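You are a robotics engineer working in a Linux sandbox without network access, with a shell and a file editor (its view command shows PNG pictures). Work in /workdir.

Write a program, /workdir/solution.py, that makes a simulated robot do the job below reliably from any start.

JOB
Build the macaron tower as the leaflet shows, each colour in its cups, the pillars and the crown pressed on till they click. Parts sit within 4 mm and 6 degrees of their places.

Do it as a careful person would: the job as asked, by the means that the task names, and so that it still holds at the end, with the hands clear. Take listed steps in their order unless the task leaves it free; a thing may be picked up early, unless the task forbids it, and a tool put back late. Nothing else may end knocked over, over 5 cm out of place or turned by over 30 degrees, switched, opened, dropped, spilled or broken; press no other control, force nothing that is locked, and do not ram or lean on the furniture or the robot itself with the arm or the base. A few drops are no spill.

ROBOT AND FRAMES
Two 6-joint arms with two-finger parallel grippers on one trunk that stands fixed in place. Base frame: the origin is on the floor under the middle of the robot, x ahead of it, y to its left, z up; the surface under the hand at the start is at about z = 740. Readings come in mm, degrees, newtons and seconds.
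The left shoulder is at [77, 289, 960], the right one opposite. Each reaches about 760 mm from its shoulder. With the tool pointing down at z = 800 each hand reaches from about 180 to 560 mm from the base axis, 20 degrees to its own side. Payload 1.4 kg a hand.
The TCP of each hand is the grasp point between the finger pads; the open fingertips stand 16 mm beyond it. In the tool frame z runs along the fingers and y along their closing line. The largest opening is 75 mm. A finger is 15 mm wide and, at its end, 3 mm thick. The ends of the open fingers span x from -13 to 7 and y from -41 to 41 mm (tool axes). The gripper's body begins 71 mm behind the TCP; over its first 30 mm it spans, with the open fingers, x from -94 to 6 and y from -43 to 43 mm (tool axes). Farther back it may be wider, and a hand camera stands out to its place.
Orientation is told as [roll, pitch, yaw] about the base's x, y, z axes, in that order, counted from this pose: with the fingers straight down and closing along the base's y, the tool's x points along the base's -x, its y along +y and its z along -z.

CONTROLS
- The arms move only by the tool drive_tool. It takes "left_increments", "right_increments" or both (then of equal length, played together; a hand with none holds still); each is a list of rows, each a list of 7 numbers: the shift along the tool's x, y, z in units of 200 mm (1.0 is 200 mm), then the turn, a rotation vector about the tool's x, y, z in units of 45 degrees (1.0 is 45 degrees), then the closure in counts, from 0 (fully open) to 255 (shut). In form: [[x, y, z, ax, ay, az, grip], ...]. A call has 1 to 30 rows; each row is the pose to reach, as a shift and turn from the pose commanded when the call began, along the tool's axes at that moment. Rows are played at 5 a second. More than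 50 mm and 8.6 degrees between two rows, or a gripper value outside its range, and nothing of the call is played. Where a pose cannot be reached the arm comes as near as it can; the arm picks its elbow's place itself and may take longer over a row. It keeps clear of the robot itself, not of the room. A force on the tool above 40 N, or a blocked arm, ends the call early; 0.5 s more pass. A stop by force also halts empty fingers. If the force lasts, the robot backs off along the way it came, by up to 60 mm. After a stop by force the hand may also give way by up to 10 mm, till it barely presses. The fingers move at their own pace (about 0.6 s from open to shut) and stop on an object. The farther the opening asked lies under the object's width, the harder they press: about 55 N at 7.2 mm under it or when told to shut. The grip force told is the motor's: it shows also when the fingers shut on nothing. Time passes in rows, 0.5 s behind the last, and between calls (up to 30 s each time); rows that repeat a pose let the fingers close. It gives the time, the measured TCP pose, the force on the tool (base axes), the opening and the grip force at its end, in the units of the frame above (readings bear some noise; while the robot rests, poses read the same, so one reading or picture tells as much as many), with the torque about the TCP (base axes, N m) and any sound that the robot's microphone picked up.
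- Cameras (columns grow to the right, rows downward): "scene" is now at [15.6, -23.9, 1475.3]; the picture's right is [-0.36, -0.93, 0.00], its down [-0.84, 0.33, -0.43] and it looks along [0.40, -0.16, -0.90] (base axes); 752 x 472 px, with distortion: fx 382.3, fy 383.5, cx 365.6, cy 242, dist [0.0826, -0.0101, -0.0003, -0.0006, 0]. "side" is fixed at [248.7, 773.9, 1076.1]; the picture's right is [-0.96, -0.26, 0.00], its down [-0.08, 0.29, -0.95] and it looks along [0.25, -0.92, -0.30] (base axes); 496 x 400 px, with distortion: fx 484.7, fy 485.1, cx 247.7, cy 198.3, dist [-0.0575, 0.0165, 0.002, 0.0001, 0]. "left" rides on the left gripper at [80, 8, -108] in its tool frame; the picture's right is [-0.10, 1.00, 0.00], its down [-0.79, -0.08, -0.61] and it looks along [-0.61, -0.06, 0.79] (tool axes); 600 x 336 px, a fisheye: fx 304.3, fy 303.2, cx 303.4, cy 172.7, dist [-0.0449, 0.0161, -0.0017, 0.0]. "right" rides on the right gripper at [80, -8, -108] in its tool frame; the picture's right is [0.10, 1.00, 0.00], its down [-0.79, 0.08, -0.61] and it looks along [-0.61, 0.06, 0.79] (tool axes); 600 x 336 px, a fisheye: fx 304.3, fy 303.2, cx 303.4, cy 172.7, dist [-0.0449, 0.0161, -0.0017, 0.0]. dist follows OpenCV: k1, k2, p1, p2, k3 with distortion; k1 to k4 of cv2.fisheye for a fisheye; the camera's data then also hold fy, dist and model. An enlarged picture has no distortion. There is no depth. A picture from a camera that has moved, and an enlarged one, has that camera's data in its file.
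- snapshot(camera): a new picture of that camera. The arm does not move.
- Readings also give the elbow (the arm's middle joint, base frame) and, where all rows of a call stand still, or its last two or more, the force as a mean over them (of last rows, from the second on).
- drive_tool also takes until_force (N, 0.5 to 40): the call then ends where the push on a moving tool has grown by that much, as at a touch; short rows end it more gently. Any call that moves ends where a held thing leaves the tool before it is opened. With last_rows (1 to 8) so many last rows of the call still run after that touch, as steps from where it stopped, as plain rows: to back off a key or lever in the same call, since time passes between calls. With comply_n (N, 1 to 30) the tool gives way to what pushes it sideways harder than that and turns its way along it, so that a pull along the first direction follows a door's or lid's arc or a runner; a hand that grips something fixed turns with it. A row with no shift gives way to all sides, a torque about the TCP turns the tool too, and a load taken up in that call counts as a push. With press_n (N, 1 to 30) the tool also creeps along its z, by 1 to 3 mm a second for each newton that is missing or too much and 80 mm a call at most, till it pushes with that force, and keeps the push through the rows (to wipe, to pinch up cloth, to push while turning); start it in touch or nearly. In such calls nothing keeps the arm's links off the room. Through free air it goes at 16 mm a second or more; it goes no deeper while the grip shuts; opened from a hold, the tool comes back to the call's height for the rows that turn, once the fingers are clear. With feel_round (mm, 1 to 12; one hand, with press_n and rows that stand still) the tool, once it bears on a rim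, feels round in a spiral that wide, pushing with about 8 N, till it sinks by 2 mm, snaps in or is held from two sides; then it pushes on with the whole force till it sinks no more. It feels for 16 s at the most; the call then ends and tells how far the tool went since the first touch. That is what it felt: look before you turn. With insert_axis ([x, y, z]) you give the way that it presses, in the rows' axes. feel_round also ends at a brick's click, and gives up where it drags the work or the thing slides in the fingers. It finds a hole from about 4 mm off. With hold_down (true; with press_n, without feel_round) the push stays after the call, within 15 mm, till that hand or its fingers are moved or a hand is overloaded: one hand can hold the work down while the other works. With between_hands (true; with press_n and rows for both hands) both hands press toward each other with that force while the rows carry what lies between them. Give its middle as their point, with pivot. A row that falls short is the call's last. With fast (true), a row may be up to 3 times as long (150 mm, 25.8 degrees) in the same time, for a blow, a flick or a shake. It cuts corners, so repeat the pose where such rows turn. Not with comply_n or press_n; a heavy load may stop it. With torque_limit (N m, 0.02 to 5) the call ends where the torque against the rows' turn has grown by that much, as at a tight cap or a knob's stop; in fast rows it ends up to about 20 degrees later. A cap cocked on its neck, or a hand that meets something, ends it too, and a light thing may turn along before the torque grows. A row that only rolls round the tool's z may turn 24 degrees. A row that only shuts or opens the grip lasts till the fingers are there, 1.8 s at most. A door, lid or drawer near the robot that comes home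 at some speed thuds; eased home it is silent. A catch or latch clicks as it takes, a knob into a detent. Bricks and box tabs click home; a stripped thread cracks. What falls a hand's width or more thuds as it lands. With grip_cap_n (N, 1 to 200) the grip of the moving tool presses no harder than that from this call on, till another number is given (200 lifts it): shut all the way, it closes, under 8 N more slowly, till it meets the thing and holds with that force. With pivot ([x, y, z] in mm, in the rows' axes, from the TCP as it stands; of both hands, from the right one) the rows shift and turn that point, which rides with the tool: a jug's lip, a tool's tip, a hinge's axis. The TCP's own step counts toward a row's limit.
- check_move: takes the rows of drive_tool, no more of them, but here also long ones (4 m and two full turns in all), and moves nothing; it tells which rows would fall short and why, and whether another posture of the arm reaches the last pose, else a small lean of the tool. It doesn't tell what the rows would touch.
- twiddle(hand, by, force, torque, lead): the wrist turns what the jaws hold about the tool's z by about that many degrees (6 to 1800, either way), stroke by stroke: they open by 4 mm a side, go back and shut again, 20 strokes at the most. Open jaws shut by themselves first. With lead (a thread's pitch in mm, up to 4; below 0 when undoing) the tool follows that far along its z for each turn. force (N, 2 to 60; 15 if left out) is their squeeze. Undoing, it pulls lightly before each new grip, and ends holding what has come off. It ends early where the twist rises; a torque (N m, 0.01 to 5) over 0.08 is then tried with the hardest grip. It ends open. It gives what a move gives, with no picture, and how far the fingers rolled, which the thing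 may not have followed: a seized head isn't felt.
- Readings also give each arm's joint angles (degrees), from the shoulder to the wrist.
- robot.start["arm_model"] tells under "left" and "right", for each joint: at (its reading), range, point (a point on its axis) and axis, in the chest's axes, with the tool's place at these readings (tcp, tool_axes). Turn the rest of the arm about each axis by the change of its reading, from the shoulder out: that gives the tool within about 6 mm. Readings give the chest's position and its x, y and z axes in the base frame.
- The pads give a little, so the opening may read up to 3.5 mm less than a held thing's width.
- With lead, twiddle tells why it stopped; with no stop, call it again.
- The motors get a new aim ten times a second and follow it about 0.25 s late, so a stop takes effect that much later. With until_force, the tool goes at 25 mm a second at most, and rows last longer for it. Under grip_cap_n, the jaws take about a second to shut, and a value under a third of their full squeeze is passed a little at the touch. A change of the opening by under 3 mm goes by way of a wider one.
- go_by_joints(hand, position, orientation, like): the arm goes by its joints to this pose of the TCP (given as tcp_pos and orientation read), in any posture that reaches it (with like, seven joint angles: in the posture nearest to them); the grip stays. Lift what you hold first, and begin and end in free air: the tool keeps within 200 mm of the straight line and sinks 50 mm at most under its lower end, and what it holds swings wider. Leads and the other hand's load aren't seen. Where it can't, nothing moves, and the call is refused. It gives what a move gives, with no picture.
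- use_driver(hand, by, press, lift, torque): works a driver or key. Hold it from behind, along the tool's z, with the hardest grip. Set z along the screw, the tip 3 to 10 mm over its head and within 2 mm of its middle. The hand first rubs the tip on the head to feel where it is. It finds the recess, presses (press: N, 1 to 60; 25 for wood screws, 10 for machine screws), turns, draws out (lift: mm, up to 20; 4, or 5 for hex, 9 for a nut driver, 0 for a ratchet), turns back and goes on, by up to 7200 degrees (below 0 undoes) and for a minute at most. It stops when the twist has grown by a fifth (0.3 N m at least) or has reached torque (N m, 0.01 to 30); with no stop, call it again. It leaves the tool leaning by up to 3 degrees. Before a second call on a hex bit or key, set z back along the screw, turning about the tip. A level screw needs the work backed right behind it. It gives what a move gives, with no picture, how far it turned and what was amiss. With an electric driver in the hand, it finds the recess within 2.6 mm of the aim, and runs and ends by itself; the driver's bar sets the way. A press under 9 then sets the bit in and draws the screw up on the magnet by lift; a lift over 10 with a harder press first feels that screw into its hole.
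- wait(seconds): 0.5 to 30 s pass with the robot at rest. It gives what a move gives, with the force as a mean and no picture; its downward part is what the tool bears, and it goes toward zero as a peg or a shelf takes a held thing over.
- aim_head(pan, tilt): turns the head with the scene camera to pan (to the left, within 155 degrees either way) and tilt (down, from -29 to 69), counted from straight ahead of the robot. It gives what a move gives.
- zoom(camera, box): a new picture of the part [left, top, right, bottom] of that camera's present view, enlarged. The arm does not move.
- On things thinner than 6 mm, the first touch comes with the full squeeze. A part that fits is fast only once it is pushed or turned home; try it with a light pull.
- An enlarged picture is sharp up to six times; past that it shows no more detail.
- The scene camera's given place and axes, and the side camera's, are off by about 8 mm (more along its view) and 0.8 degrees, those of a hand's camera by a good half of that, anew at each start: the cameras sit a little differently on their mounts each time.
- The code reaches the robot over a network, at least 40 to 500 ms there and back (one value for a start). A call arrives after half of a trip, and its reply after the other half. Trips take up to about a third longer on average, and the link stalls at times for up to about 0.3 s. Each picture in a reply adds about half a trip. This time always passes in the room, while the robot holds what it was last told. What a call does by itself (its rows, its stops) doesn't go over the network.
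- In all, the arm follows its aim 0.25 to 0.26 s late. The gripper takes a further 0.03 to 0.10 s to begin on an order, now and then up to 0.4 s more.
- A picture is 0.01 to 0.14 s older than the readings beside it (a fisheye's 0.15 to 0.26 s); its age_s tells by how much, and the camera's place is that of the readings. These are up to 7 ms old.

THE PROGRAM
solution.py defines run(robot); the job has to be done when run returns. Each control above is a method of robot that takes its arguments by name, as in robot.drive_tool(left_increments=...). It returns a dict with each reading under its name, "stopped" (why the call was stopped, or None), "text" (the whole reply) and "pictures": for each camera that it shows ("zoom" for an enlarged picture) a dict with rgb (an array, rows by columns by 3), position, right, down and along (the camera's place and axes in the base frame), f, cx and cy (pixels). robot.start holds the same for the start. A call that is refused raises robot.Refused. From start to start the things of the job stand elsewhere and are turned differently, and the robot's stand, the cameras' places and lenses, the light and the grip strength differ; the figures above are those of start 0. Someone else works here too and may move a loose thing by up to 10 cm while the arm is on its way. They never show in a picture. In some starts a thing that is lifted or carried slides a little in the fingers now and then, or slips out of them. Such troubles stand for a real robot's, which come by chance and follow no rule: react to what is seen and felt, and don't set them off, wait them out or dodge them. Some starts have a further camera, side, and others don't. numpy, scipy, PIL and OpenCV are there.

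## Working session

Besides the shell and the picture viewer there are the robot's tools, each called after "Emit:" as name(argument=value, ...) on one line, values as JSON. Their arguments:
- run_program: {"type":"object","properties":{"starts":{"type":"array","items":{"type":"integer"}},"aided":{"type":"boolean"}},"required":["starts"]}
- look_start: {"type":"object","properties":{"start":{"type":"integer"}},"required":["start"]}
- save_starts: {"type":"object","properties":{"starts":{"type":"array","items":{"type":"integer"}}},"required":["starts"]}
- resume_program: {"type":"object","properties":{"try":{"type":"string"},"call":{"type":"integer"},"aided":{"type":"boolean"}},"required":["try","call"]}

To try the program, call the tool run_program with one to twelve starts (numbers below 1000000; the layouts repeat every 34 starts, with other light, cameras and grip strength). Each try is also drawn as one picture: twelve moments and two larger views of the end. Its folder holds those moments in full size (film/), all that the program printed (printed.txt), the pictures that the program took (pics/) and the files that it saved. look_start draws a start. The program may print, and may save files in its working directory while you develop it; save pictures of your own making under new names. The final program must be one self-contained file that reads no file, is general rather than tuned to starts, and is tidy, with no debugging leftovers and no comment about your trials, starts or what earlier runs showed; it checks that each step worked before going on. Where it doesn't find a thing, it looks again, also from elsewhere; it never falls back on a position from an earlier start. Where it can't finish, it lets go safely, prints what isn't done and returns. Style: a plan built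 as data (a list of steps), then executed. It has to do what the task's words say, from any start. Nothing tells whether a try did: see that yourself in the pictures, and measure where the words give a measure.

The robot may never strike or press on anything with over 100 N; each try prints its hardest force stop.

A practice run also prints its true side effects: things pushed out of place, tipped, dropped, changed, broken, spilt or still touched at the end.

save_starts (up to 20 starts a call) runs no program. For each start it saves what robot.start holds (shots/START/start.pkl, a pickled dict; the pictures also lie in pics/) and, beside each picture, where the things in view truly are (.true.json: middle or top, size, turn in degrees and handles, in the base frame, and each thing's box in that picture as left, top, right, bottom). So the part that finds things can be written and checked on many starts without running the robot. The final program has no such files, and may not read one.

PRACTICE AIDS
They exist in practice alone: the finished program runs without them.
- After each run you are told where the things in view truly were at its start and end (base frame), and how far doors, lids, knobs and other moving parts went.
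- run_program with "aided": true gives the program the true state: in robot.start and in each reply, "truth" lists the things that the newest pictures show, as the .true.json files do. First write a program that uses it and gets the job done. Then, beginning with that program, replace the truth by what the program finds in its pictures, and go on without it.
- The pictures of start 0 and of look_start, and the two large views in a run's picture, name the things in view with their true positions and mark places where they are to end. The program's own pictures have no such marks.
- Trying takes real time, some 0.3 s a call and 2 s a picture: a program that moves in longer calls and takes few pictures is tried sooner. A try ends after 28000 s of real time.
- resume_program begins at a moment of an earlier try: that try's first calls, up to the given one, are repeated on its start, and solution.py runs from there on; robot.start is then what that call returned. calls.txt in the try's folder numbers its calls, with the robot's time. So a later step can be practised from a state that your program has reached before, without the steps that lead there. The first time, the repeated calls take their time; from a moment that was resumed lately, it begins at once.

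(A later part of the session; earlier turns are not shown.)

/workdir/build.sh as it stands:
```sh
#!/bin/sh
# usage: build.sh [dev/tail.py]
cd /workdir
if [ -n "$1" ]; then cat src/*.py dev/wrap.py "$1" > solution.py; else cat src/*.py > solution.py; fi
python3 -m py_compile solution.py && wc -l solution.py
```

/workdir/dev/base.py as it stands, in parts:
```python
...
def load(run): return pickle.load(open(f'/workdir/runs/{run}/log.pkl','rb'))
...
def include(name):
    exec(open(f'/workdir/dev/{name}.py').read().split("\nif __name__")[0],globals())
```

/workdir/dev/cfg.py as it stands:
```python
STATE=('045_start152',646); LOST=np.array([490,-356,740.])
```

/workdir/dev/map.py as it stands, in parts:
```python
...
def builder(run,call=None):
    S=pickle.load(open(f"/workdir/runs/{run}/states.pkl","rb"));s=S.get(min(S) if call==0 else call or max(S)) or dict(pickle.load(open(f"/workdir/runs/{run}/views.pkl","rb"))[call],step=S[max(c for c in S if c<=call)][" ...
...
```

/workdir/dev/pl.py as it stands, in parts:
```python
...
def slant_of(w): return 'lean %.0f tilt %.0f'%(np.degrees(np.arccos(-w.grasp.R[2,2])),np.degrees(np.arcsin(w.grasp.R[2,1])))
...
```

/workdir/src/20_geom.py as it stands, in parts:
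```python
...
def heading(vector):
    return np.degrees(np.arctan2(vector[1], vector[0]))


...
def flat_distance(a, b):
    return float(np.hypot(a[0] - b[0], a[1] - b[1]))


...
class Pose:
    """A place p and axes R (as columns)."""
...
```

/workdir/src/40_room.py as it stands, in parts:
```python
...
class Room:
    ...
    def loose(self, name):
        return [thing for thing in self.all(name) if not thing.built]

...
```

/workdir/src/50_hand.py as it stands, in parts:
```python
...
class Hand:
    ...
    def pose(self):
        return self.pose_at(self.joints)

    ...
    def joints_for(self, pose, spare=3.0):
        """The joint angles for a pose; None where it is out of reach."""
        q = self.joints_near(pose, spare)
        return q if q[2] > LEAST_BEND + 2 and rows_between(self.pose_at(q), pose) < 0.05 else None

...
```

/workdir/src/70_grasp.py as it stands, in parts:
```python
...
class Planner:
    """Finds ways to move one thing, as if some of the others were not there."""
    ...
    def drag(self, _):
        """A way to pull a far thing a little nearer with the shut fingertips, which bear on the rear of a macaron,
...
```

View /workdir/runs/046_start152/film.png

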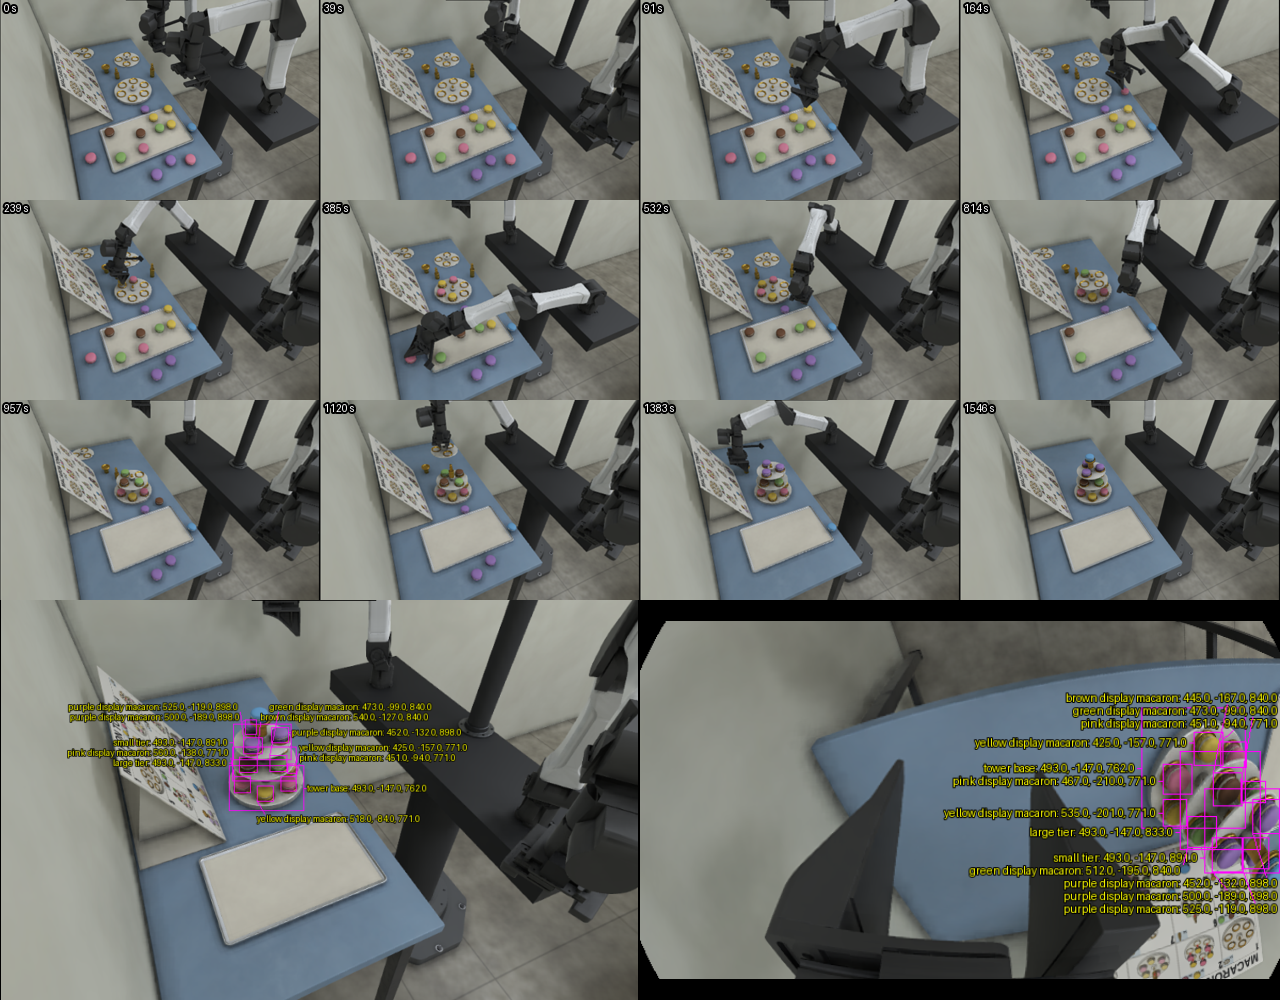

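```bash
cd /workdir; ./build.sh; cp -r src bak/src_11; : > dev/cfg.py; cat dev/base.py; cat dev/pl.py; cat > dev/c.py <<'E'
import glob,re,pickle,numpy as np
for d in sorted(glob.glob('/workdir/runs/0[34]*_start*')):
    try: L=open(d+'/notes.txt').read().split('\n')
    except: continue
    if not any(' DRAG ' in l for l in L): continue
    log=pickle.load(open(d+'/log.pkl','rb'))
    for i,l in enumerate(L):
        if ' DRAG ' in l:
            hand='left' if ' left ' in l else 'right'
            bend=None; loc=[]; res=''
            for m in L[i+1:i+16]:
                c=int(re.match(r'\[(\d+)\]',m).group(1)) if m.startswith('[') else None
                if ' touch ' in m and bend is None: bend=log[c]['r'][hand+'_joint angles'][3]
                if 'located' in m: loc.append(m.split('[')[-1])
                if 'dragged to' in m or 'TROUBLE' in m: res=m[-50:]; break
            print(d[-12:],l[:l.index('cost')],'bend',bend,loc[1:],res if 'TROUBLE' in res or 'dragged' not in res else '')
E
timeout 500 python3 dev/c.py | cut -c1-190
```

```text
2174 solution.py
import glob,pickle,json,sys
exec("".join(open(f).read() for f in sorted(glob.glob("/workdir/src/*.py"))+["/workdir/dev/wrap.py"]))
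def outline_of(view,n,p):
    P=pieces_of(n,p);pts,N,o,vis,sh,r=trace_edges(view,P,[],2.0);return p.local(pts[vis|sh]),N[vis|sh]
np.set_printoptions(precision=2,suppress=True,linewidth=200)
def load(run): return pickle.load(open(f'/workdir/runs/{run}/log.pkl','rb'))
def truth(s):
    T={}
    for f in glob.glob(f'/workdir/shots/{s%34}/pics/*.true.json'):
        for t in json.load(open(f))['things']: T[(t['name'],tuple(t['centre']))]=t
    return [(n.replace(' display macaron','').replace('tower ',''),Pose([*c[:2],t['foot_top_z'][0]],about_z(t['yaw']))) for (n,c),t in T.items()]
def readpose(l,h): return Pose(l[h+'_tcp_pos'],Rotation.from_euler('xyz',l[h+'_orientation'],degrees=True).as_matrix()@TOOL_DOWN)
def pic(e): return list(e['r']['pictures'].values())[0]
def draw(view,items,im=None):
    im=view.rgb[...,::-1].astype('u1').copy() if im is None else im
    for n,p in items:
        P,N=outline_of(view,n,p)
        for u in view.project(p.at(P)):
            if abs(u).max()<3000: cv2.circle(im,(int(u[0]*8),int(u[1]*8)),7,(0,0,255),-1,cv2.LINE_AA,3)
    return im
def include(name):
    exec(open(f'/workdir/dev/{name}.py').read().split("\nif __name__")[0],globals())
# pl.py RUN[:call]... : plays the rest of the plan on the model alone
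exec(open('/workdir/dev/base.py').read());include('map')
np.set_printoptions(precision=0,suppress=True,linewidth=200)
def slant_of(w): return 'lean %.0f tilt %.0f'%(np.degrees(np.arccos(-w.grasp.R[2,2])),np.degrees(np.arcsin(w.grasp.R[2,1])))
def play(b,s,quiet=True):
    def move(t,w):
        d=lambda p:flat_distance(p,SHOULDER[w.hand.name])
        if not quiet or d(t.pose.p)>675 or t.name!=cur[0][1]: print('   ','DRAG' if w.dragged else 'carry',t.name,t.pose.p[:2],'%.0f'%d(t.pose.p),w.hand.name,slant_of(w),'cost %.0f'%w.cost,'->',w.goal.p[:2],'%.0f'%d(w.goal.p))
        t.pose=w.goal.shifted(-DRAG_SLIP*unit(w.goal.p-t.pose.p)) if w.dragged else w.goal
    held=[];cur=[None];b.move=move;b.search=lambda n:None;b.take=lambda t,w:held.append(t)
    for h in b.hands: h.snags=[];h.load=None
    for step in PLAN[s['step']:]:
        cur[0]=step;b.done={x:b.room.one("base") for x in PLAN[:PLAN.index(step)]}
        b.make_room()
        try: w=b.fetch(step)
        except Trouble as e: print('   FAIL',step,e);return False
        t=held[-1];t.pose=place_for(step,b.room);t.host=b.room.one(step[2])
        if w.cost>16: print('    hard',step,w.hand.name,slant_of(w),'%.0f'%w.cost)
    return True
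if __name__=='__main__':
  for a in sys.argv[1:]:
    run,_,c=a.partition(':');b,s=builder(run,int(c) if c else None);t=time.time();print(a);play(b,s);print('    %.0f s'%(time.time()-t),flush=True)
/030_start11 [353]  DRAG green [749.4 126.3 738.1] left lean 57  bend 44.5 [' 2.6 -1.9  0.1 -0.4]'] 
/030_start11 [363]  DRAG green [748.5 135.6 736.2] left lean 57  bend 48.9 [' 1.9 -0.2  1.3 -0.2]'] 
/030_start11 [372]  DRAG green [744.6 146.8 736.1] left lean 57  bend 54.4 [' 0.8  0.9  0.8 -0.4]'] 
/030_start11 [413]  DRAG brown [773.1 195.8 737.4] left lean 57  bend 33.3 ['-2.6  0.8  1.2  0.5]'] 
/030_start11 [425]  DRAG brown [756.7 193.7 738.7] left lean 57  bend 44.8 [' 3.1  1.  -1.8 -0. ]'] 
/030_start11 [484]  DRAG small tier [ 739.5 -609.2  740. ] right lean 57  bend 56.6 ['  7.5 -12.5   0.5  -8.3]'] 
/030_start11 [495]  DRAG small tier [ 705.1 -607.8  744. ] right lean 42  bend 52.5 [' 12.4 -12.6   0.8  -6.2]'] 
/030_start11 [505]  DRAG small tier [ 682.6 -599.   745.5] right lean 42  bend 66.6 ['10.8 -9.6  0.7 -5. ]'] 
/030_start12 [225]  DRAG yellow [737.8 123.2 737.3] left lean 57  bend 49.5 ['-1.8 -0.3  0.6  0.1]'] 
/030_start12 [392]  DRAG small tier [ 707.9 -646.4  739.9] right lean 57  bend 44.5 ['13.6 -4.   1.7  3.8]'] 
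/030_start12 [404]  DRAG small tier [ 685.2 -634.5  744.2] right lean 42  bend 49.7 ['15.6 -6.8  0.6  5.5]'] 
/030_start12 [414]  DRAG small tier [ 669.8 -618.3  743.6] right lean 42  bend 64.2 ['11.1 -5.3  1.   1.1]'] 
/030_start21 [339]  DRAG brown [723.4  -3.5 738.9] left lean 63  bend 34.5 ['-2.7  2.8  1.2 -0.1]'] 
/030_start21 [351]  DRAG brown [710.4   6.4 740.2] left lean 57  bend 46.5 ['  4.5 -10.    0.7   0.6]'] 
/030_start21 [362]  DRAG brown [708.3  10.9 739.3] left lean 57  bend 47.0 [' 2.3 -0.1  1.2 -0.1]'] 
/030_start21 [371]  DRAG brown [700.3  21.3 739.5] left lean 57  bend 52.5 [' 2.7 -3.   0.6  0.4]'] 
/030_start21 [382]  DRAG brown [696.7  30.6 740.1] left lean 50  bend 48.4 [' 2.4 -7.7  1.1 -0.1]'] 
/030_start23 [156]  DRAG pink [737.  -37.3 738.1] right lean 57  bend 38.0 ['-0.2  3.9  0.1 -0.3]'] 
/030_start23 [186]  DRAG pink [739.5 -19.6 738.3] left lean 68  bend 20.6 [' -1.  -12.   -0.5  -0.2]'] 
/030_start23 [197]  DRAG pink [739.7 -20.  736.8] left lean 68  bend 20.6 ['12.9  6.2  4.7 -5.3]'] 
/030_start29 [194]  DRAG pink [769.5 291.4 738.8] left lean 50  bend 32.8 [' 2.9 -2.1  1.6  0.4]'] 
/030_start29 [204]  DRAG pink [758.7 288.9 743.1] left lean 50  bend 48.6 [' 4.4 -1.3  1.1  0.3]'] 
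/030_start29 [374]  DRAG green [776.3 141.7 740. ] left lean 63  bend 25.7 ['-2.2  3.4  1.  -0.3]'] 
/030_start29 [385]  DRAG green [758.4 146.6 738.1] left lean 57  bend 45.9 ['-2.7  2.4  0.8  0.4]'] 
/030_start29 [394]  DRAG green [741.4 155.2 738.5] left lean 50  bend 47.8 ['  0.2 -12.7   1.   -0.4]'] 
s/030_start6 [428]  DRAG brown [758.7 144.  740. ] left lean 57  bend 32.1 ['-1.9  2.2  1.1 -0.2]'] 
s/030_start6 [440]  DRAG brown [747.4 148.4 735.2] left lean 50  bend 46.2 ['-3.   4.4  1.3 -0.8]'] 
/031_start17 [185]  DRAG pink [729.  -49.3 738.9] right lean 57  bend 30.4 ['-6.3 -4.5  1.3 -0.1]'] 
/031_start17 [199]  DRAG pink [715.  -42.7 742.7] right lean 57  bend 51.5 ['-1.9 -2.3  2.  -0.3]'] 
/031_start17 [211]  DRAG pink [712.  -29.8 745. ] right lean 57  bend 51.1 [' 0.6 -8.3  0.7 -0.2]'] 
/031_start17 [220]  DRAG pink [712.6 -24.6 745.9] right lean 57  bend 50.1 [' 1.4 -7.9 -0.1  0.4]'] 
/031_start17 [229]  DRAG pink [713.5 -20.6 745.7] right lean 57  bend 48.1 [' 2.7 -4.5 -0.2 -0.9]'] 
/031_start17 [239]  DRAG pink [715.6 -13.  746.2] right lean 57  bend 40.4 [' 3.2 -3.5 -0.3 -0.9]'] 
/031_start17 [248]  DRAG pink [714.4  -5.1 746.1] left lean 57  bend 38.4 [' 2.  -5.6  0.1  0.2]'] 
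/031_start17 [260]  DRAG pink [715.6   2.7 743.3] left lean 57  bend 41.4 [' 0.5 -4.1 -0.   0.2]'] 
/031_start17 [269]  DRAG pink [711.2  11.3 742.9] left lean 57  bend 50.2 [' 2.2 -2.4 -0.   0.1]'] 
/031_start17 [278]  DRAG pink [709.9  21.4 742.4] left lean 50  bend 39.9 [' 1.3 -8.   0.8  0.2]'] 
/031_start17 [287]  DRAG pink [708.9  25.6 743.3] left lean 50  bend 42.4 [' 2.6 -8.6  2.3  0.1]'] 
/031_start17 [296]  DRAG pink [709.   29.8 745. ] left lean 50  bend 44.2 [' 2.2 -9.8  0.4 -0.3]'] 
/031_start17 [305]  DRAG pink [707.8  33.5 743.4] left lean 50  bend 46.9 ['  0.1 -15.7   0.2   0.8]'] 
/031_start17 [316]  DRAG pink [707.4  33.8 740.4] left lean 50  bend 41.4 [' 0.8 -9.6  1.5 -0.1]'] 
/031_start17 [327]  DRAG pink [707.9  35.8 743.6] left lean 50  bend 46.6 ['  1.2 -14.2   0.3   0.7]'] 
/031_start17 [338]  DRAG pink [705.9  38.6 740.2] left lean 50  bend 43.2 [' 0.6 -7.9  0.6  0.1]'] 
/031_start17 [349]  DRAG pink [706.5  42.  743. ] left lean 50  bend 45.3 ['-0.4 -8.7  0.5 -0.2]'] 
/031_start17 [358]  DRAG pink [705.1  46.2 743.2] left lean 50  bend 47.5 [' 0.6 -9.8  0.4  0.1]'] 
/031_start17 [367]  DRAG pink [704.5  49.3 743.2] left lean 50  bend 48.9 [' 1.  -9.4  0.5 -0.1]'] 
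/031_start17 [376]  DRAG pink [704.4  52.8 743.2] left lean 50  bend 50.8 ['  0.7 -10.8   0.7  -0.3]'] 
/031_start17 [387]  DRAG pink [704.   55.3 743.2] left lean 50  bend 52.3 [' 2.  -9.6  0.8 -0.2]'] 
/031_start17 [396]  DRAG pink [705.2  59.4 744. ] left lean 50  bend 52.7 [' 0.2 -8.5  0.  -0.2]'] 
/031_start23 [125]  DRAG pink [737.5 -41.6 738. ] right lean 57  bend 39.7 [' 3.6 -0.8  0.   0.4]'] 
/031_start29 [270]  DRAG pink [769.1 291.3 738.7] left lean 50  bend 34.8 ['3.4 1.  1.8 0.3]'] 
/031_start29 [282]  DRAG pink [758.  289.7 742.6] left lean 50  bend 47.8 [' 5.4 -1.9  1.1  0.3]'] 
/031_start29 [490]  DRAG green [776.1 142.1 739.4] left lean 63  bend 36.0 ['-3.7  1.   1.8 -0.9]'] 
/031_start29 [502]  DRAG green [756.8 144.9 742.5] left lean 57  bend 46.4 ['-3.4  0.4  0.4  0.1]'] 
/031_start29 [513]  DRAG green [740.7 157.1 738.5] left lean 50  bend 49.2 ['  0.5 -14.    1.1  -0.3]'] 
/031_start29 [522]  DRAG green [740.6 159.1 738.8] left lean 50  bend 50.2 [' 0.9 -5.7  0.1 -0.1]'] 
/031_start29 [531]  DRAG green [740.9 166.3 738.7] left lean 50  bend 51.9 [' 2.  -5.3  1.3 -0.4]'] 
/031_start29 [540]  DRAG green [741.4 173.8 738.6] left lean 50  bend 51.7 ['-0.3 -5.2  0.2 -0.2]'] 
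s/031_start4 [416]  DRAG small tier [ 667.6 -590.   744.2] right lean 42  bend 70.9 [' 6.7 -5.  -0.4 -1. ]'] 
s/031_start4 [445]  DRAG small tier [ 670.2 -592.5  744.9] right lean 42  bend 69.4 [' 8.8 -0.9 -5.   0.1]'] 
/033_start17 [166]  DRAG pink [728.4 -44.5 739.4] right lean 57  bend 30.3 ['-0.7  0.9  2.1  0. ]'] 
/033_start17 [180]  DRAG pink [719.9 -32.3 742.8] right lean 57  bend 33.1 ['-5.1  7.   1.5  0.6]'] 
/033_start17 [194]  DRAG pink [706.1 -11.5 745.5] right lean 50  bend 52.9 [' 4.6 12.3  2.5 -0.1]'] 
/033_start17 [207]  DRAG pink [714.1  12.7 745.2] left lean 63  bend 33.3 [' 2.2  5.7 -0.5 -0.1]'] 
/033_start17 [218]  DRAG pink [712.8  31.3 739.3] left lean 57  bend 34.6 [' 3.3 10.5  0.9  0.1]'] 
/033_start17 [228]  DRAG pink [713.1  50.7 742.6] left lean 50  bend 28.2 ['1.6 4.6 1.2 0.3]'] 
/033_start17 [238]  DRAG pink [711.9  66.8 744.2] left lean 50  bend 40.7 ['1.8 6.1 0.4 0.3]'] 
/033_start17 [247]  DRAG pink [708.4  86.  743.6] left lean 50  bend 40.6 [' 4.3 13.7  0.7 -2. ]'] 
/033_start17 [256]  DRAG pink [708.1 112.2 743.6] left lean 50  bend 45.5 ['-3.6  2.5  0.7 -0.1]'] 
/033_start17 [300]  DRAG yellow [725.8 146.2 739.4] left lean 57  bend 42.8 ['-5.2  4.5  0.9  0.2]'] 
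/033_start17 [506]  DRAG small tier [ 678.3 -653.2  740. ] right lean 42  bend 61.3 ['11.  -9.2  1.4 -2. ]'] 
/033_start17 [519]  DRAG small tier [ 648.5 -640.4  747.4] right lean 42  bend 74.0 [' 8.2 -4.4  1.5  0.6]'] 
/033_start29 [173]  DRAG pink [768.  296.6 738.8] left lean 57  bend 35.4 ['-3.6 -0.3  1.9  0.1]'] 
/033_start29 [183]  DRAG pink [749.5 301.2 742.3] left lean 50  bend 38.7 ['-3.4 -0.1  1.1 -0.1]'] 
/033_start29 [331]  DRAG green [776.2 147.2 739.3] left lean 68  bend 28.1 ['-3.2  4.1  1.2 -0.2]'] 
/033_start29 [343]  DRAG green [756.7 152.8 741.7] left lean 63  bend 43.3 ['-6.5  2.6  0.5  0.1]'] 
/033_start29 [353]  DRAG green [736.3 163.7 738. ] left lean 50  bend 52.8 ['3.2 9.6 0.4 0.4]'] 
/033_start29 [362]  DRAG green [738.4 186.  739.1] left lean 50  bend 56.2 ['7.6 9.  3.9 0.3]'] 
/033_start29 [372]  DRAG green [745.6 210.  742.5] left lean 57  bend 47.9 ['-4.1  4.5  0.9 -0.1]'] 
/035_start23 [4]  DRAG yellow on edge [ 581.3 -161.9  740. ] right lean 15  bend 75.7 [] TROUBLE in locate : the yellow is not where it was
/035_start23 [23]  DRAG yellow on edge [ 578.2 -138.3  740. ] right lean 15  bend 75.0 ['-2.5 22.6  5.3 -6.4]'] 
/036_start23 [4]  DRAG yellow on edge [ 581.3 -161.8  740. ] right lean 15  bend 76.3 ['-3.3 22.4  1.9 -6.3]'] 
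/037_start11 [471]  DRAG green [747.5 125.7 738.6] left lean 57  bend 44.0 [' 1.7  7.7  0.5 -0.1]'] 
/037_start11 [481]  DRAG green [747.8 144.6 735.4] left lean 57  bend 45.3 ['-1.1  6.3  1.   0.6]'] 
/037_start11 [522]  DRAG brown [772.2 195.1 737.4] left lean 63  bend 23.5 ['-6.1  3.1  1.  -0. ]'] 
/037_start11 [534]  DRAG brown [752.7 199.7 734.6] left lean 57  bend 41.4 ['-10.2   1.4   0.9  -0.5]'] 
/037_start11 [542]  DRAG brown [731.3 206.  734.8] left lean 42  bend 45.3 ['2.  9.5 1.1 0.1]'] 
/037_start11 [622]  DRAG small tier [ 738.1 -607.9  740. ] right lean 50  bend 46.2 [' 12.5 -12.    0.7  -7.4]'] 
/037_start11 [633]  DRAG small tier [ 709.  -607.6  744.7] right lean 42  bend 48.7 [' 12.2 -12.2   0.6  -4.7]'] 
/037_start11 [643]  DRAG small tier [ 685.4 -601.1  745.4] right lean 42  bend 64.6 [' 10.5 -13.4   1.   -5.6]'] 
/037_start11 [653]  DRAG small tier [ 668.2 -589.9  745.7] right lean 42  bend 74.0 [' 6.3 -6.4  0.8 -3.2]'] 
/037_start16 [174]  DRAG pink [764.6 163.1 737.9] left lean 68  bend 23.9 ['-2.6  0.2  1.7 -0.5]'] 
/037_start16 [187]  DRAG pink [748.3 165.7 740.4] left lean 63  bend 38.8 ['-2.8  9.8  1.3 -0.4]'] 
/037_start16 [198]  DRAG pink [733.7 187.1 740.5] left lean 50  bend 53.8 ['-0.7  7.4  1.3 -0.3]'] 
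/037_start16 [208]  DRAG pink [731.6 207.2 740.8] left lean 42  bend 43.4 ['7.7 9.7 1.3 0.6]'] 
/037_start16 [218]  DRAG pink [739.1 232.2 741.3] left lean 50  bend 45.4 ['-2.8  1.6  0.9  0.5]'] 
/037_start16 [510]  DRAG small tier [ 658.7 -620.7  740.1] right lean 42  bend 70.7 [' 9.1 -2.1  3.2  2.2]'] 
/037_start21 [297]  DRAG brown [725.4 -11.5 738. ] left lean 68  bend 25.7 ['-1.3  1.4  1.3 -0.2]'] 
/037_start21 [309]  DRAG brown [714.   -1.6 739.1] left lean 63  bend 32.0 ['-3.9  5.   1.1  0.6]'] 
/037_start21 [319]  DRAG brown [695.4  10.7 739.7] left lean 57  bend 52.8 [' 2.5  3.4  0.7 -0. ]'] 
/037_start21 [330]  DRAG brown [695.4  30.2 739.3] left lean 57  bend 53.7 [' 9.5  9.3  0.5 -0.5]'] 
/037_start21 [341]  DRAG brown [701.1  53.  739.6] left lean 57  bend 53.0 ['-0.3  3.4  1.  -0.3]'] 
/037_start23 [129]  DRAG pink [736.1 -41.2 738.3] right lean 57  bend 36.9 [' 2.  -3.7  0.1  0.2]'] 
/037_start26 [350]  DRAG small tier [ 646.3 -648.5  739.9] right lean 50  bend 55.9 [' 9.8 -5.7  0.8  4.1]'] 
/037_start26 [360]  DRAG small tier [ 638.6 -636.3  740.5] right lean 42  bend 49.0 [' 5.9 -4.9  0.5  1. ]'] 
/037_start26 [369]  DRAG small tier [ 639.4 -632.4  740.9] right lean 42  bend 68.3 [' 4.5 -2.7  0.7 -1.8]'] 
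/037_start29 [182]  DRAG pink [770.  288.7 738.8] left lean 57  bend 34.6 ['-2.1 -2.4  1.5 -0.5]'] 
/037_start29 [193]  DRAG pink [753.4 287.8 741.9] left lean 50  bend 37.3 ['-5.5  0.4  1.1  0.3]'] 
/037_start29 [389]  DRAG green [776.2 138.9 739.8] left lean 63  bend 24.9 ['-3.   2.7  1.6  0.3]'] 
/037_start29 [401]  DRAG green [758.6 146.3 742.3] left lean 63  bend 42.0 ['-3.8  2.2  0.6  0.4]'] 
/037_start29 [412]  DRAG green [740.  155.4 738.5] left lean 50  bend 50.7 ['1.3 8.8 0.3 0.5]'] 
/037_start29 [421]  DRAG green [740.5 176.5 739.1] left lean 50  bend 55.4 [' 7.3 10.5  3.4 -0.4]'] 
/037_start29 [431]  DRAG green [747.9 202.8 741.8] left lean 57  bend 51.6 ['0.6 8.  0.8 0.2]'] 
/037_start32 [219]  DRAG yellow [720.3  89.6 738.4] left lean 57  bend 44.8 ['-6.6  3.8  1.5 -0.4]'] 
/037_start33 [201]  DRAG yellow [693.4 -39.1 737.8] left lean 57  bend 42.9 [' 4.1  5.5  1.6 -0.3]'] 
/037_start33 [211]  DRAG yellow [696.3 -21.2 737.6] left lean 57  bend 46.4 [' 2.7  5.3  1.4 -0.1]'] 
/037_start33 [220]  DRAG yellow [694.3  -3.8 738. ] left lean 57  bend 54.4 [' 1.5  3.5  0.1 -0.1]'] 
/037_start33 [228]  DRAG yellow [695.2  15.  737.4] left lean 50  bend 47.1 [' 2.3  5.1  1.5 -0.8]'] 
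s/037_start6 [396]  DRAG brown [757.6 147.3 740. ] left lean 57  bend 24.3 ['4.3 5.6 0.6 0.3]'] 
< truncated lines 165-166 >
...4.5  7.6 -0.1 -0.9]'] 
/038_start23 [0]  DRAG pink [739.3 -25.8 738.3] right lean 66  bend 29.7 ['15.2 -9.3  1.   1.7]'] 
/038_start23 [9]  DRAG pink [738.1 -25.4 741.2] right lean 66  bend 30.2 ['11.7 -6.5  1.6  0.6]'] 
/038_start23 [18]  DRAG pink [737.7 -26.1 742. ] right lean 66  bend 31.6 ['10.4 -7.9  1.1  0.1]'] 
/038_start23 [27]  DRAG pink [736.3 -26.2 741.7] right lean 66  bend 33.2 ['12.8 -6.3  1.3  0.3]'] 
/038_start23 [36]  DRAG pink [737.2 -26.1 741.9] right lean 66  bend 32.2 ['10.3 -7.6  1.3  0.1]'] 
/038_start23 [45]  DRAG pink [736.5 -25.8 741.6] right lean 66  bend 31.7 ['11.4 -7.9  1.6  0.3]'] 
/038_start23 [54]  DRAG pink [737.2 -26.2 742.1] right lean 66  bend 33.5 [' 9.  -8.5  0.3  0.3]'] 
/038_start23 [63]  DRAG pink [735.2 -26.5 741.4] right lean 66  bend 34.5 ['11.9 -6.   1.4  0.7]'] 
/038_start23 [72]  DRAG pink [735.1 -26.3 741.6] right lean 66  bend 33.7 ['14.7 -6.4  1.  -0.2]'] 
/038_start23 [81]  DRAG pink [737.6 -26.4 741.6] right lean 66  bend 31.1 ['11.6 -8.   1.3  0.2]'] 
/038_start23 [90]  DRAG pink [738.  -26.5 741.5] right lean 66  bend 31.0 ['12.1 -7.8  1.1 -0.1]'] 
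/038_start23 [99]  DRAG pink [738.  -27.9 741.6] right lean 66  bend 30.1 ['10.8 -5.5  1.3  0.2]'] 
/038_start23 [108]  DRAG pink [736.5 -26.5 741.8] right lean 62  bend 39.5 [' 8.  -8.3  0.5 -0.4]'] 
/038_start23 [117]  DRAG pink [736.2 -25.4 741.8] right lean 66  bend 30.9 ['11.7 -7.   1.1  0.4]'] 
/038_start23 [126]  DRAG pink [736.4 -25.4 741.6] right lean 66  bend 30.9 ['10.5 -5.6  0.7  0.2]'] 
/038_start23 [135]  DRAG pink [734.8 -24.7 741.5] right lean 66  bend 31.6 ['11.7 -7.3  1.  -0. ]'] 
/038_start23 [144]  DRAG pink [734.4 -25.1 741.7] right lean 66  bend 33.6 [' 9.8 -6.6  0.7  0.1]'] 
/038_start23 [153]  DRAG pink [733.5 -24.2 741.6] right lean 66  bend 35.9 ['13.4 -6.7  1.  -0.1]'] 
/038_start23 [162]  DRAG pink [734.7 -24.5 741.7] right lean 66  bend 32.7 [' 9.3 -6.8  0.8  0.3]'] 
/038_start23 [171]  DRAG pink [733.  -23.4 741.7] right lean 62  bend 27.9 ['13.  -5.9  1.6  0.3]'] 
/038_start23 [181]  DRAG pink [733.4 -22.8 741.7] right lean 66  bend 32.6 ['-4.   3.9  1.3  0.3]'] 
/038_start23 [190]  DRAG pink [717.4 -12.5 741.9] right lean 57  bend 43.9 ['  6.8 -12.2  -0.1 -11.5]'] 
/038_start23 [199]  DRAG pink [717.4 -14.2 742. ] right lean 57  bend 44.3 ['  7.  -13.9   0.8   1.6]'] 
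/038_start23 [208]  DRAG pink [717.5 -16.8 742.9] right lean 57  bend 45.8 ['  7.2 -10.6  -0.3  -0.9]'] 
/038_start23 [217]  DRAG pink [718.6 -16.8 742.4] right lean 57  bend 44.2 ['  7.9 -10.4   0.5  -0.4]'] 
/038_start23 [226]  DRAG pink [719.5 -17.2 742.7] right lean 57  bend 44.9 [' 9.  -7.9 -0.2  0.6]'] 
/038_start23 [235]  DRAG pink [718.8 -17.  742.5] right lean 57  bend 45.3 [' 6.3 -5.1  1.   0.5]'] 
/038_start23 [244]  DRAG pink [716.3 -12.8 742.4] right lean 57  bend 45.3 [' 3.6 -5.1  0.9  0.4]'] 
/038_start23 [253]  DRAG pink [714.5  -6.4 742.5] left lean 57  bend 35.7 [' 5.7 -9.4 -1.3 -0.3]'] 
/038_start23 [266]  DRAG pink [715.7  -6.4 737.6] right lean 57  bend 42.6 ['  6.8 -10.7   1.7   0.1]'] 
/038_start23 [278]  DRAG pink [713.1  -1.3 742.4] left lean 57  bend 39.6 ['  6.8 -10.3  -0.7  -0.2]'] 
/038_start23 [290]  DRAG pink [714.8  -2.2 738.2] right lean 57  bend 41.7 [' 4.8 -8.9  1.9 -0.5]'] 
/038_start23 [302]  DRAG pink [711.8   5.8 742.5] left lean 57  bend 42.8 ['  6.5 -10.2  -0.6  -0.3]'] 
/038_start23 [314]  DRAG pink [713.    5.1 738.5] left lean 57  bend 48.2 ['  8.1 -18.    0.6   0. ]'] 
/038_start23 [323]  DRAG pink [716.1   1.2 737.8] right lean 57  bend 39.0 [' 5.7 -7.6  2.7  0.1]'] 
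/038_start23 [335]  DRAG pink [712.2   9.9 743.5] left lean 57  bend 43.4 [' 9.1 -7.9 -0.7 -0. ]'] 
/038_start23 [347]  DRAG pink [711.6   9.6 738.3] right lean 57  bend 40.4 [' 6.  -8.5  2.3 -0.3]'] 
/038_start23 [359]  DRAG pink [710.7  17.7 743.1] left lean 57  bend 49.1 [' 5.8 -9.9 -0.9 -0. ]'] 
/038_start23 [371]  DRAG pink [711.8  18.3 738.2] left lean 57  bend 52.8 ['  6.2 -14.3   0.1   0.1]'] 
/038_start23 [380]  DRAG pink [713.   17.9 737.7] left lean 57  bend 52.2 [' 4.2 -9.6  0.5 -0.1]'] 
/038_start23 [391]  DRAG pink [713.   20.1 737.6] left lean 57  bend 53.1 ['  5.6 -13.    0.5   0.2]'] 
/038_start23 [400]  DRAG pink [713.9  19.  737.8] left lean 57  bend 52.5 [' 10.5 -12.7   0.4  -0.1]'] 
/038_start23 [409]  DRAG pink [715.6  16.6 737.6] left lean 57  bend 50.3 [' 12.  -10.6   0.3  -0.5]'] 
/038_start23 [418]  DRAG pink [717.5  14.8 737.6] left lean 57  bend 48.8 [' 11.2 -11.5   0.5  -0.2]'] 
/038_start23 [427]  DRAG pink [718.8  12.4 737.6] left lean 57  bend 46.6 [' 11.  -12.9   0.4   0.1]'] 
/038_start23 [436]  DRAG pink [721.7   9.3 737.7] left lean 57  bend 41.8 ['13.9 -5.  -0.1 -0. ]'] 
/038_start23 [448]  DRAG pink [721.1   8.3 734.2] right lean 57  bend 27.8 [' 8.1 -9.3  2.1 -0. ]'] 
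/038_start23 [459]  DRAG pink [718.6  13.3 742.3] left lean 57  bend 45.6 [' 8.  -9.1 -0.8  0.6]'] 
/038_start23 [471]  DRAG pink [719.5  12.7 737.7] left lean 57  bend 47.3 [' 8.4 -9.9  0.1  0.3]'] 
/038_start23 [480]  DRAG pink [719.8  12.7 737.3] left lean 57  bend 45.8 ['  9.  -11.7   0.4  -0.7]'] 
/038_start23 [489]  DRAG pink [720.5  12.9 737.7] left lean 57  bend 45.6 ['13.2 -8.2  0.3  0.2]'] 
/038_start23 [498]  DRAG pink [722.5  12.6 737.4] left lean 57  bend 43.0 ['10.4 -9.3  0.2 -0.1]'] 
/038_start23 [507]  DRAG pink [723.6  11.7 737.5] left lean 57  bend 42.0 ['11.  -8.9  0.4  0. ]'] 
/038_start23 [516]  DRAG pink [724.   10.2 737.3] left lean 57  bend 41.6 ['10.9 -8.2  0.2 -0. ]'] 
/038_start23 [526]  DRAG pink [723.9  10.1 737.3] left lean 57  bend 41.8 ['11.4 -8.5  0.3  0.1]'] 
/038_start23 [536]  DRAG pink [724.9   9.3 737.4] left lean 57  bend 40.5 [' 12.7 -11.4   0.5  -0.2]'] 
/038_start23 [545]  DRAG pink [728.9   7.2 737.5] left lean 57  bend 34.5 ['13.4 -9.   0.2  0.4]'] 
/038_start23 [555]  DRAG pink [732.3   5.7 737.3] left lean 57  bend 29.3 ['12.9 -8.9  0.4 -0.2]'] 
/038_start23 [565]  DRAG pink [735.1   4.1 736.8] left lean 57  bend 25.8 [' 9.6 -6.3 -0.1  0.1]'] 
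/038_start23 [577]  DRAG pink [735.4   3.9 737.5] left lean 57  bend 25.2 ['11.7 -3.4 -0.1  0.1]'] 
/038_start23 [591]  DRAG pink [735.2   3.6 737.7] left lean 57  bend 25.7 [' 9.8 -6.6 -0.6 -0.7]'] 
/038_start23 [603]  DRAG pink [735.4   4.  737.7] left lean 57  bend 31.4 [' 19.4 -10.7   5.9   4.9]'] 
/038_start23 [613]  DRAG pink [738.3  -0.  736.9] left lean 57  bend 23.4 ['10.8 -7.   0.2  0.2]'] 
/038_start23 [627]  DRAG pink [740.3  -0.1 737.6] left lean 62  bend 24.0 ['12.6 -4.  -3.4 -0.4]'] 
/038_start23 [669]  DRAG pink [738.8   0.4 733.7] left lean 62  bend 29.9 ['10.  -8.3  1.1  0.4]'] 
/038_start23 [679]  DRAG pink [739.7  -0.1 736.6] left lean 62  bend 27.8 ['12.6 -6.5  0.6 -0.4]'] 
/038_start23 [689]  DRAG pink [741.   -1.1 736.9] left lean 62  bend 26.5 [' 15.3 -12.6   1.8   3.4]'] 
/038_start23 [699]  DRAG pink [745.2  -5.6 735.7] left lean 66  bend 30.1 ['14.  -8.   3.6  0.8]'] 
/038_start23 [709]  DRAG pink [744.7  -4.9 735.7] left lean 66  bend 28.8 ['13.  -6.5  1.7  0. ]'] 
/038_start23 [719]  DRAG pink [744.5  -4.2 735.9] left lean 66  bend 29.5 ['12.7 -6.3  1.1  0. ]'] 
/038_start23 [729]  DRAG pink [744.4  -4.2 735.9] left lean 66  bend 28.0 ['13.1 -6.7  1.5  0.1]'] 
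/038_start23 [739]  DRAG pink [744.5  -4.3 735.7] left lean 66  bend 27.4 ['11.6 -5.7  0.6  0. ]'] 
/038_start23 [749]  DRAG pink [744.3  -4.  736.1] left lean 66  bend 28.3 ['12.1 -5.9  0.7 -0.2]'] 
/038_start23 [759]  DRAG pink [744.1  -3.6 736.2] left lean 66  bend 29.1 ['13.  -6.   1.1  0.1]'] 
/038_start23 [769]  DRAG pink [744.   -3.7 735.4] left lean 66  bend 28.8 ['12.3 -5.7  1.1  0.2]'] 
/038_start23 [779]  DRAG pink [744.   -3.9 736.1] left lean 66  bend 27.6 ['11.8 -6.1  0.5  0.3]'] 
/038_start23 [789]  DRAG pink [743.9  -3.9 736.3] left lean 66  bend 27.5 ['12.  -5.9  0.4  0.2]'] 
/038_start23 [799]  DRAG pink [744.3  -3.6 736.2] left lean 66  bend 25.9 ['11.8 -6.   0.1 -0. ]'] 
/038_start23 [809]  DRAG pink [744.7  -4.  736.5] left lean 66  bend 26.3 ['11.9 -5.9  0.6  0.1]'] 
/038_start23 [820]  DRAG pink [744.8  -4.1 736.3] left lean 66  bend 27.6 ['11.7 -5.9  0.4 -0. ]'] 
/038_start23 [830]  DRAG pink [744.7  -4.5 736.3] left lean 66  bend 26.3 ['12.  -5.8  0.3  0.2]'] 
/038_start23 [840]  DRAG pink [745.3  -4.3 736.2] left lean 66  bend 24.8 ['11.2 -5.3  0.2  0. ]'] 
/038_start23 [850]  DRAG pink [745.7  -4.5 736.8] left lean 66  bend 29.1 ['13.6 -4.7  1.3  0.2]'] 
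/038_start23 [860]  DRAG pink [745.4  -4.6 736. ] left lean 66  bend 27.7 ['11.6 -7.5  1.6 -0. ]'] 
/038_start23 [870]  DRAG pink [745.4  -4.6 735.9] left lean 66  bend 26.0 ['12.4 -5.6  0.6 -0.2]'] 
/038_start23 [883]  DRAG pink [746.1  -4.7 736.4] left lean 66  bend 27.8 ['16.6 -8.3  3.4  4. ]'] 
/038_start23 [893]  DRAG pink [747.1  -7.4 734.8] left lean 70  bend None [] BLE in follow : something holds the left hand back
/039_start23 [19]  DRAG pink [739.3 -25.8 738.3] right lean 66  bend 37.5 ['-7.9  2.   3.3 -0.7]'] 
/039_start23 [34]  DRAG pink [727.2 -12.7 741.4] right lean 66  bend 36.8 ['-1.8  4.   0.7 -0.2]'] 
/039_start23 [43]  DRAG pink [716.4   0.2 742.4] left lean 62  bend None [] BLE in follow : something holds the left hand back
/039_start23 [54]  DRAG pink [722.1  -8.3 738.1] right lean 62  bend 35.1 ['-2.   5.5  2.1  0.6]'] 
/039_start23 [66]  DRAG pink [705.4  19.5 742.4] right lean 62  bend 54.1 ['10.8 11.8  0.7  0. ]'] 
/039_start23 [75]  DRAG pink [715.8  43.1 743.2] left lean 57  bend 27.7 ['-0.6 -1.2 -0.  -0.1]'] 
/039_start23 [88]  DRAG pink [709.6  48.3 738.1] left lean 57  bend 37.8 [' 3.2  7.8 -0.1  0.3]'] 
/039_start23 [97]  DRAG pink [706.5  66.6 737.9] left lean 57  bend 37.7 [' 4.7 11.4 -0.2 -8.4]'] 
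/039_start23 [106]  DRAG pink [707.5  89.1 737.8] left lean 50  bend 36.3 ['-4.7  1.4 -0.4  0.1]'] 
/039_start23 [194]  DRAG yellow [740.2 108.2 737.4] left lean 57  bend 26.7 ['18.  -6.9  4.1 -1.3]'] 
/039_start23 [210]  DRAG yellow [753.1 105.5 735.4] left lean 57  bend None [] BLE in follow : something holds the left hand back
/039_start23 [219]  DRAG yellow [760.6 103.1 733.1] left lean 57  bend None [] ]   !! TROUBLE in drag : the yellow has been moved
/039_start23 [224]  DRAG yellow [737.8 105.4 733.6] left lean 57  bend None [] BLE in follow : something holds the left hand back
/039_start23 [232]  DRAG yellow [740.7  99.5 736.5] left lean 50  bend None [] BLE in follow : something holds the left hand back
/039_start23 [237]  DRAG yellow [740.7  99.5 736.5] left lean 57  bend 27.7 [] 
/039_start23 [251]  DRAG yellow [716.9 112.  733.9] left lean 50  bend 35.4 [] 
045_start110 [324]  DRAG small tier [ 624.8 -667.9  739.9] right lean 42  bend 75.7 [' 5.8 -6.7  1.5 -3.1]'] 
045_start142 [366]  DRAG brown [760.2 148.5 737.6] left lean 57  bend None [] 
045_start142 [382]  DRAG brown [762.6 148.1 736.8] left lean 62  bend 31.1 ['-3.6  3.   2.   0.1]'] 
045_start142 [392]  DRAG brown [744.4 154.9 737.1] left lean 57  bend 43.0 ['-5.1  4.9  1.9 -0.5]'] 
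045_start147 [383]  DRAG green [749.7 121.7 738.8] left lean 57  bend 43.2 ['2.8 7.1 0.7 0.2]'] 
045_start147 [393]  DRAG green [751.4 139.1 736.4] left lean 57  bend 43.5 ['-3.   6.1  1.2 -0.2]'] 
045_start147 [403]  DRAG brown [773.6 190.4 738.5] left lean 57  bend 25.2 ['-3.7  0.9  0.2 -0.2]'] 
045_start147 [413]  DRAG brown [758.6 197.3 735.5] left lean 57  bend 28.5 ['-4.7  2.2  1.2  0.6]'] 
045_start147 [423]  DRAG brown [739.6 207.5 735.8] left lean 50  bend 58.7 ['-2.5 14.2  0.3 -0.2]'] 
045_start147 [432]  DRAG green [740.9 156.1 737. ] left lean 50  bend 44.0 [' 0.9  6.1  1.1 -0.6]'] 
045_start147 [441]  DRAG green [740.8 174.3 737. ] left lean 50  bend 52.4 [' 2.3  7.   0.4 -0. ]'] 
045_start147 [450]  DRAG brown [736.  234.8 736. ] left lean 57  bend 52.3 ['-5.6  0.4  1.5  0.3]'] 
045_start147 [478]  DRAG green [742.  193.4 737.5] left lean 50  bend 49.5 [' 1.2  5.6  0.7 -0.3]'] 
045_start147 [585]  DRAG small tier [ 733.5 -614.6  740. ] right lean 50  bend 47.5 [' 12.  -12.8   1.4  -8.4]'] 
045_start147 [596]  DRAG small tier [ 705.4 -610.4  745.9] right lean 42  bend 49.7 [' 13.2 -11.6   1.1  -3.5]'] 
045_start147 [606]  DRAG small tier [ 683.6 -604.2  746.6] right lean 42  bend 64.2 [' 12.7 -10.4   0.9  -3.2]'] 
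045_start147 [617]  DRAG small tier [ 664.  -598.1  746.4] right lean 42  bend 74.1 [' 5.2 -8.5  0.6 -4. ]'] 
045_start152 [154]  DRAG pink [759.7 165.2 739.2] left lean 57  bend 26.0 ['-1.4  2.5  1.5  0.2]'] 
045_start152 [167]  DRAG pink [745.6 168.5 739.7] left lean 62  bend 38.0 ['-3.7  7.1  1.7 -0.1]'] 
045_start152 [177]  DRAG pink [729.7 184.4 739.8] left lean 42  bend 38.3 [' 6.4 11.1  0.7 -0.4]'] 
045_start152 [187]  DRAG pink [737.3 211.3 740.6] left lean 50  bend 52.3 [' 4.9 12.7  0.1  1.9]'] 
045_start152 [196]  DRAG pink [738.5 237.3 740.9] left lean 50  bend 44.4 ['-2.3  2.2  0.7 -0.5]'] 
045_start152 [473]  DRAG small tier [ 658.  -617.   740.1] right lean 42  bend 72.7 ['10.5 -1.4  2.6  3.1]'] 
045_start153 [157]  DRAG pink [728.2 -54.9 739. ] right lean 57  bend 21.0 ['-8.4 -2.   2.  -0.2]'] 
045_start153 [167]  DRAG pink [710.9 -45.  742.3] right lean 50  bend 46.5 ['4.  6.2 0.8 0.5]'] 
045_start153 [178]  DRAG pink [715.5 -27.1 741.4] right lean 57  bend 41.2 ['-3.2  8.   2.2 -0.1]'] 
045_start153 [189]  DRAG pink [706.1  -4.6 742.4] left lean 62  bend 37.0 ['2.2 7.  0.2 0.5]'] 
045_start153 [200]  DRAG pink [708.4  16.7 738.6] left lean 57  bend 37.8 ['-3.4  3.5  2.6 -0.5]'] 
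045_start153 [209]  DRAG pink [702.7  35.4 740.7] left lean 50  bend 45.2 ['2.  9.5 0.3 0.2]'] 
045_start153 [218]  DRAG pink [703.7  58.2 741.7] left lean 50  bend 51.3 [' 2.1  6.7 -1.5 -0.2]'] 
045_start153 [265]  DRAG yellow [728.3 136.3 739.4] left lean 57  bend 44.6 ['-3.8  4.1  0.4  0.4]'] 
045_start153 [475]  DRAG small tier [ 667.5 -661.2  740. ] right lean 42  bend 62.6 [' 11.5 -10.6   1.6  -3. ]'] 
045_start153 [487]  DRAG small tier [ 641.7 -644.9  744.8] right lean 50  bend 83.1 [' 6.9 -3.1  1.2  1.4]'] 
045_start159 [171]  DRAG pink [734.3 -33.7 738.5] right lean 66  bend 42.9 ['  6.7 -16.4   0.5  -0.2]'] 
045_start159 [185]  DRAG pink [740.9 -37.6 737.7] right lean 66  bend 41.5 ['  2.1 -14.2  -0.9   0.5]'] 
045_start159 [199]  DRAG pink [740.2 -35.9 735.7] right lean 66  bend 44.3 ['-6.3  4.4  0.5  0. ]'] 
045_start159 [209]  DRAG pink [734.4 -17.3 737.7] left lean 70  bend 25.6 ['  6.9 -10.5   0.6   0.1]'] 
045_start160 [119]  DRAG pink [735.7  56.2 738.5] left lean 57  bend 28.8 [' 1.   5.6  0.7 -0.1]'] 
045_start160 [130]  DRAG pink [735.6  72.6 738.9] left lean 57  bend 25.5 [' 7.9 12.3  1.4  0.2]'] 
045_start160 [139]  DRAG pink [742.  100.8 738.8] left lean 57  bend 32.1 ['-4.1  3.1  0.8 -0.8]'] 
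045_start160 [150]  DRAG pink [724.4 115.  736.7] left lean 50  bend 44.1 [' 3.2  6.8  0.8 -0.3]'] 
045_start160 [159]  DRAG pink [726.  134.1 736.8] left lean 50  bend 47.7 ['0.1 4.6 0.4 0.1]'] 
045_start160 [167]  DRAG pink [725.6 154.  737.3] left lean 50  bend 47.3 [' 0.4  6.   1.  -0.1]'] 
```

```bash
cd /workdir; cat > dev/c.py <<'E'
exec(open('/workdir/dev/base.py').read());include('map');include('pl')
from multiprocessing import Pool
def job(a):
    global DRAG_SPOTS
    run,call,xy=a
    b,s=builder(run,call)
    for h in b.hands: h.snags=[];h.load=None
    t=min(b.room.loose('pink'),key=lambda t:flat_distance(t.pose.p,[735,-33]))
    if xy: t.pose=Pose([*xy,t.pose.p[2]],t.pose.R)
    out=[f'{run} {t.pose.p}']
    ALL=((27, 5, 17), (22, 3, 22), (17, 0, 24), (13.5, 0, 25))
    for lr in (1.5,0.3):
        for sp in ALL:
            DRAG_SPOTS=(sp,); t0=time.time()
            w=Planner(b.hands,t,lr).drag(None)
            if w:
                q=w.hand.joints_for(t.pose@w.grasp)
                out.append(f'  room {lr} spot {sp[0]} {w.hand.name} dir {heading(w.goal.p-t.pose.p):.0f} {slant_of(w)} bend {q[2]:.0f} cost {w.cost:.0f}  {time.time()-t0:.0f}s')
            else: out.append(f'  room {lr} spot {sp[0]} none {time.time()-t0:.0f}s')
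    return '\n'.join(out)
with Pool(2) as p:
    for r in p.imap(job,[('045_start159',149,None),('045_start159',149,(740.9,-37.6)),('045_start159',149,(734.4,-17.3)),('045_start159',149,(739,-26))]): print(r,flush=True)
E
time timeout 400 python3 dev/c.py | cut -c1-190
```

```text
045_start159 [734. -34. 739.]
  room 1.5 spot 27 none 8s
  room 1.5 spot 22 none 8s
  room 1.5 spot 17 none 10s
  room 1.5 spot 13.5 none 10s
  room 0.3 spot 27 none 8s
  room 0.3 spot 22 none 8s
  room 0.3 spot 17 right dir 90 lean 66 tilt -59 bend 47 cost 74  8s
  room 0.3 spot 13.5 right dir 90 lean 66 tilt -59 bend 46 cost 66  8s
045_start159 [741. -38. 739.]
  room 1.5 spot 27 none 7s
  room 1.5 spot 22 none 7s
  room 1.5 spot 17 none 8s
  room 1.5 spot 13.5 none 9s
  room 0.3 spot 27 none 7s
  room 0.3 spot 22 none 8s
  room 0.3 spot 17 none 8s
  room 0.3 spot 13.5 none 9s
045_start159 [734. -17. 739.]
  room 1.5 spot 27 none 7s
  room 1.5 spot 22 none 9s
  room 1.5 spot 17 none 10s
  room 1.5 spot 13.5 none 10s
  room 0.3 spot 27 none 8s
  room 0.3 spot 22 none 9s
  room 0.3 spot 17 none 10s
  room 0.3 spot 13.5 none 11s
045_start159 [739. -26. 739.]
  room 1.5 spot 27 none 7s
  room 1.5 spot 22 none 8s
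  room 1.5 spot 17 none 9s
  room 1.5 spot 13.5 none 9s
  room 0.3 spot 27 none 7s
  room 0.3 spot 22 none 8s
  room 0.3 spot 17 none 9s
  room 0.3 spot 13.5 none 9s
real	2m17.972s
user	4m28.819s
sys	0m0.173s
```

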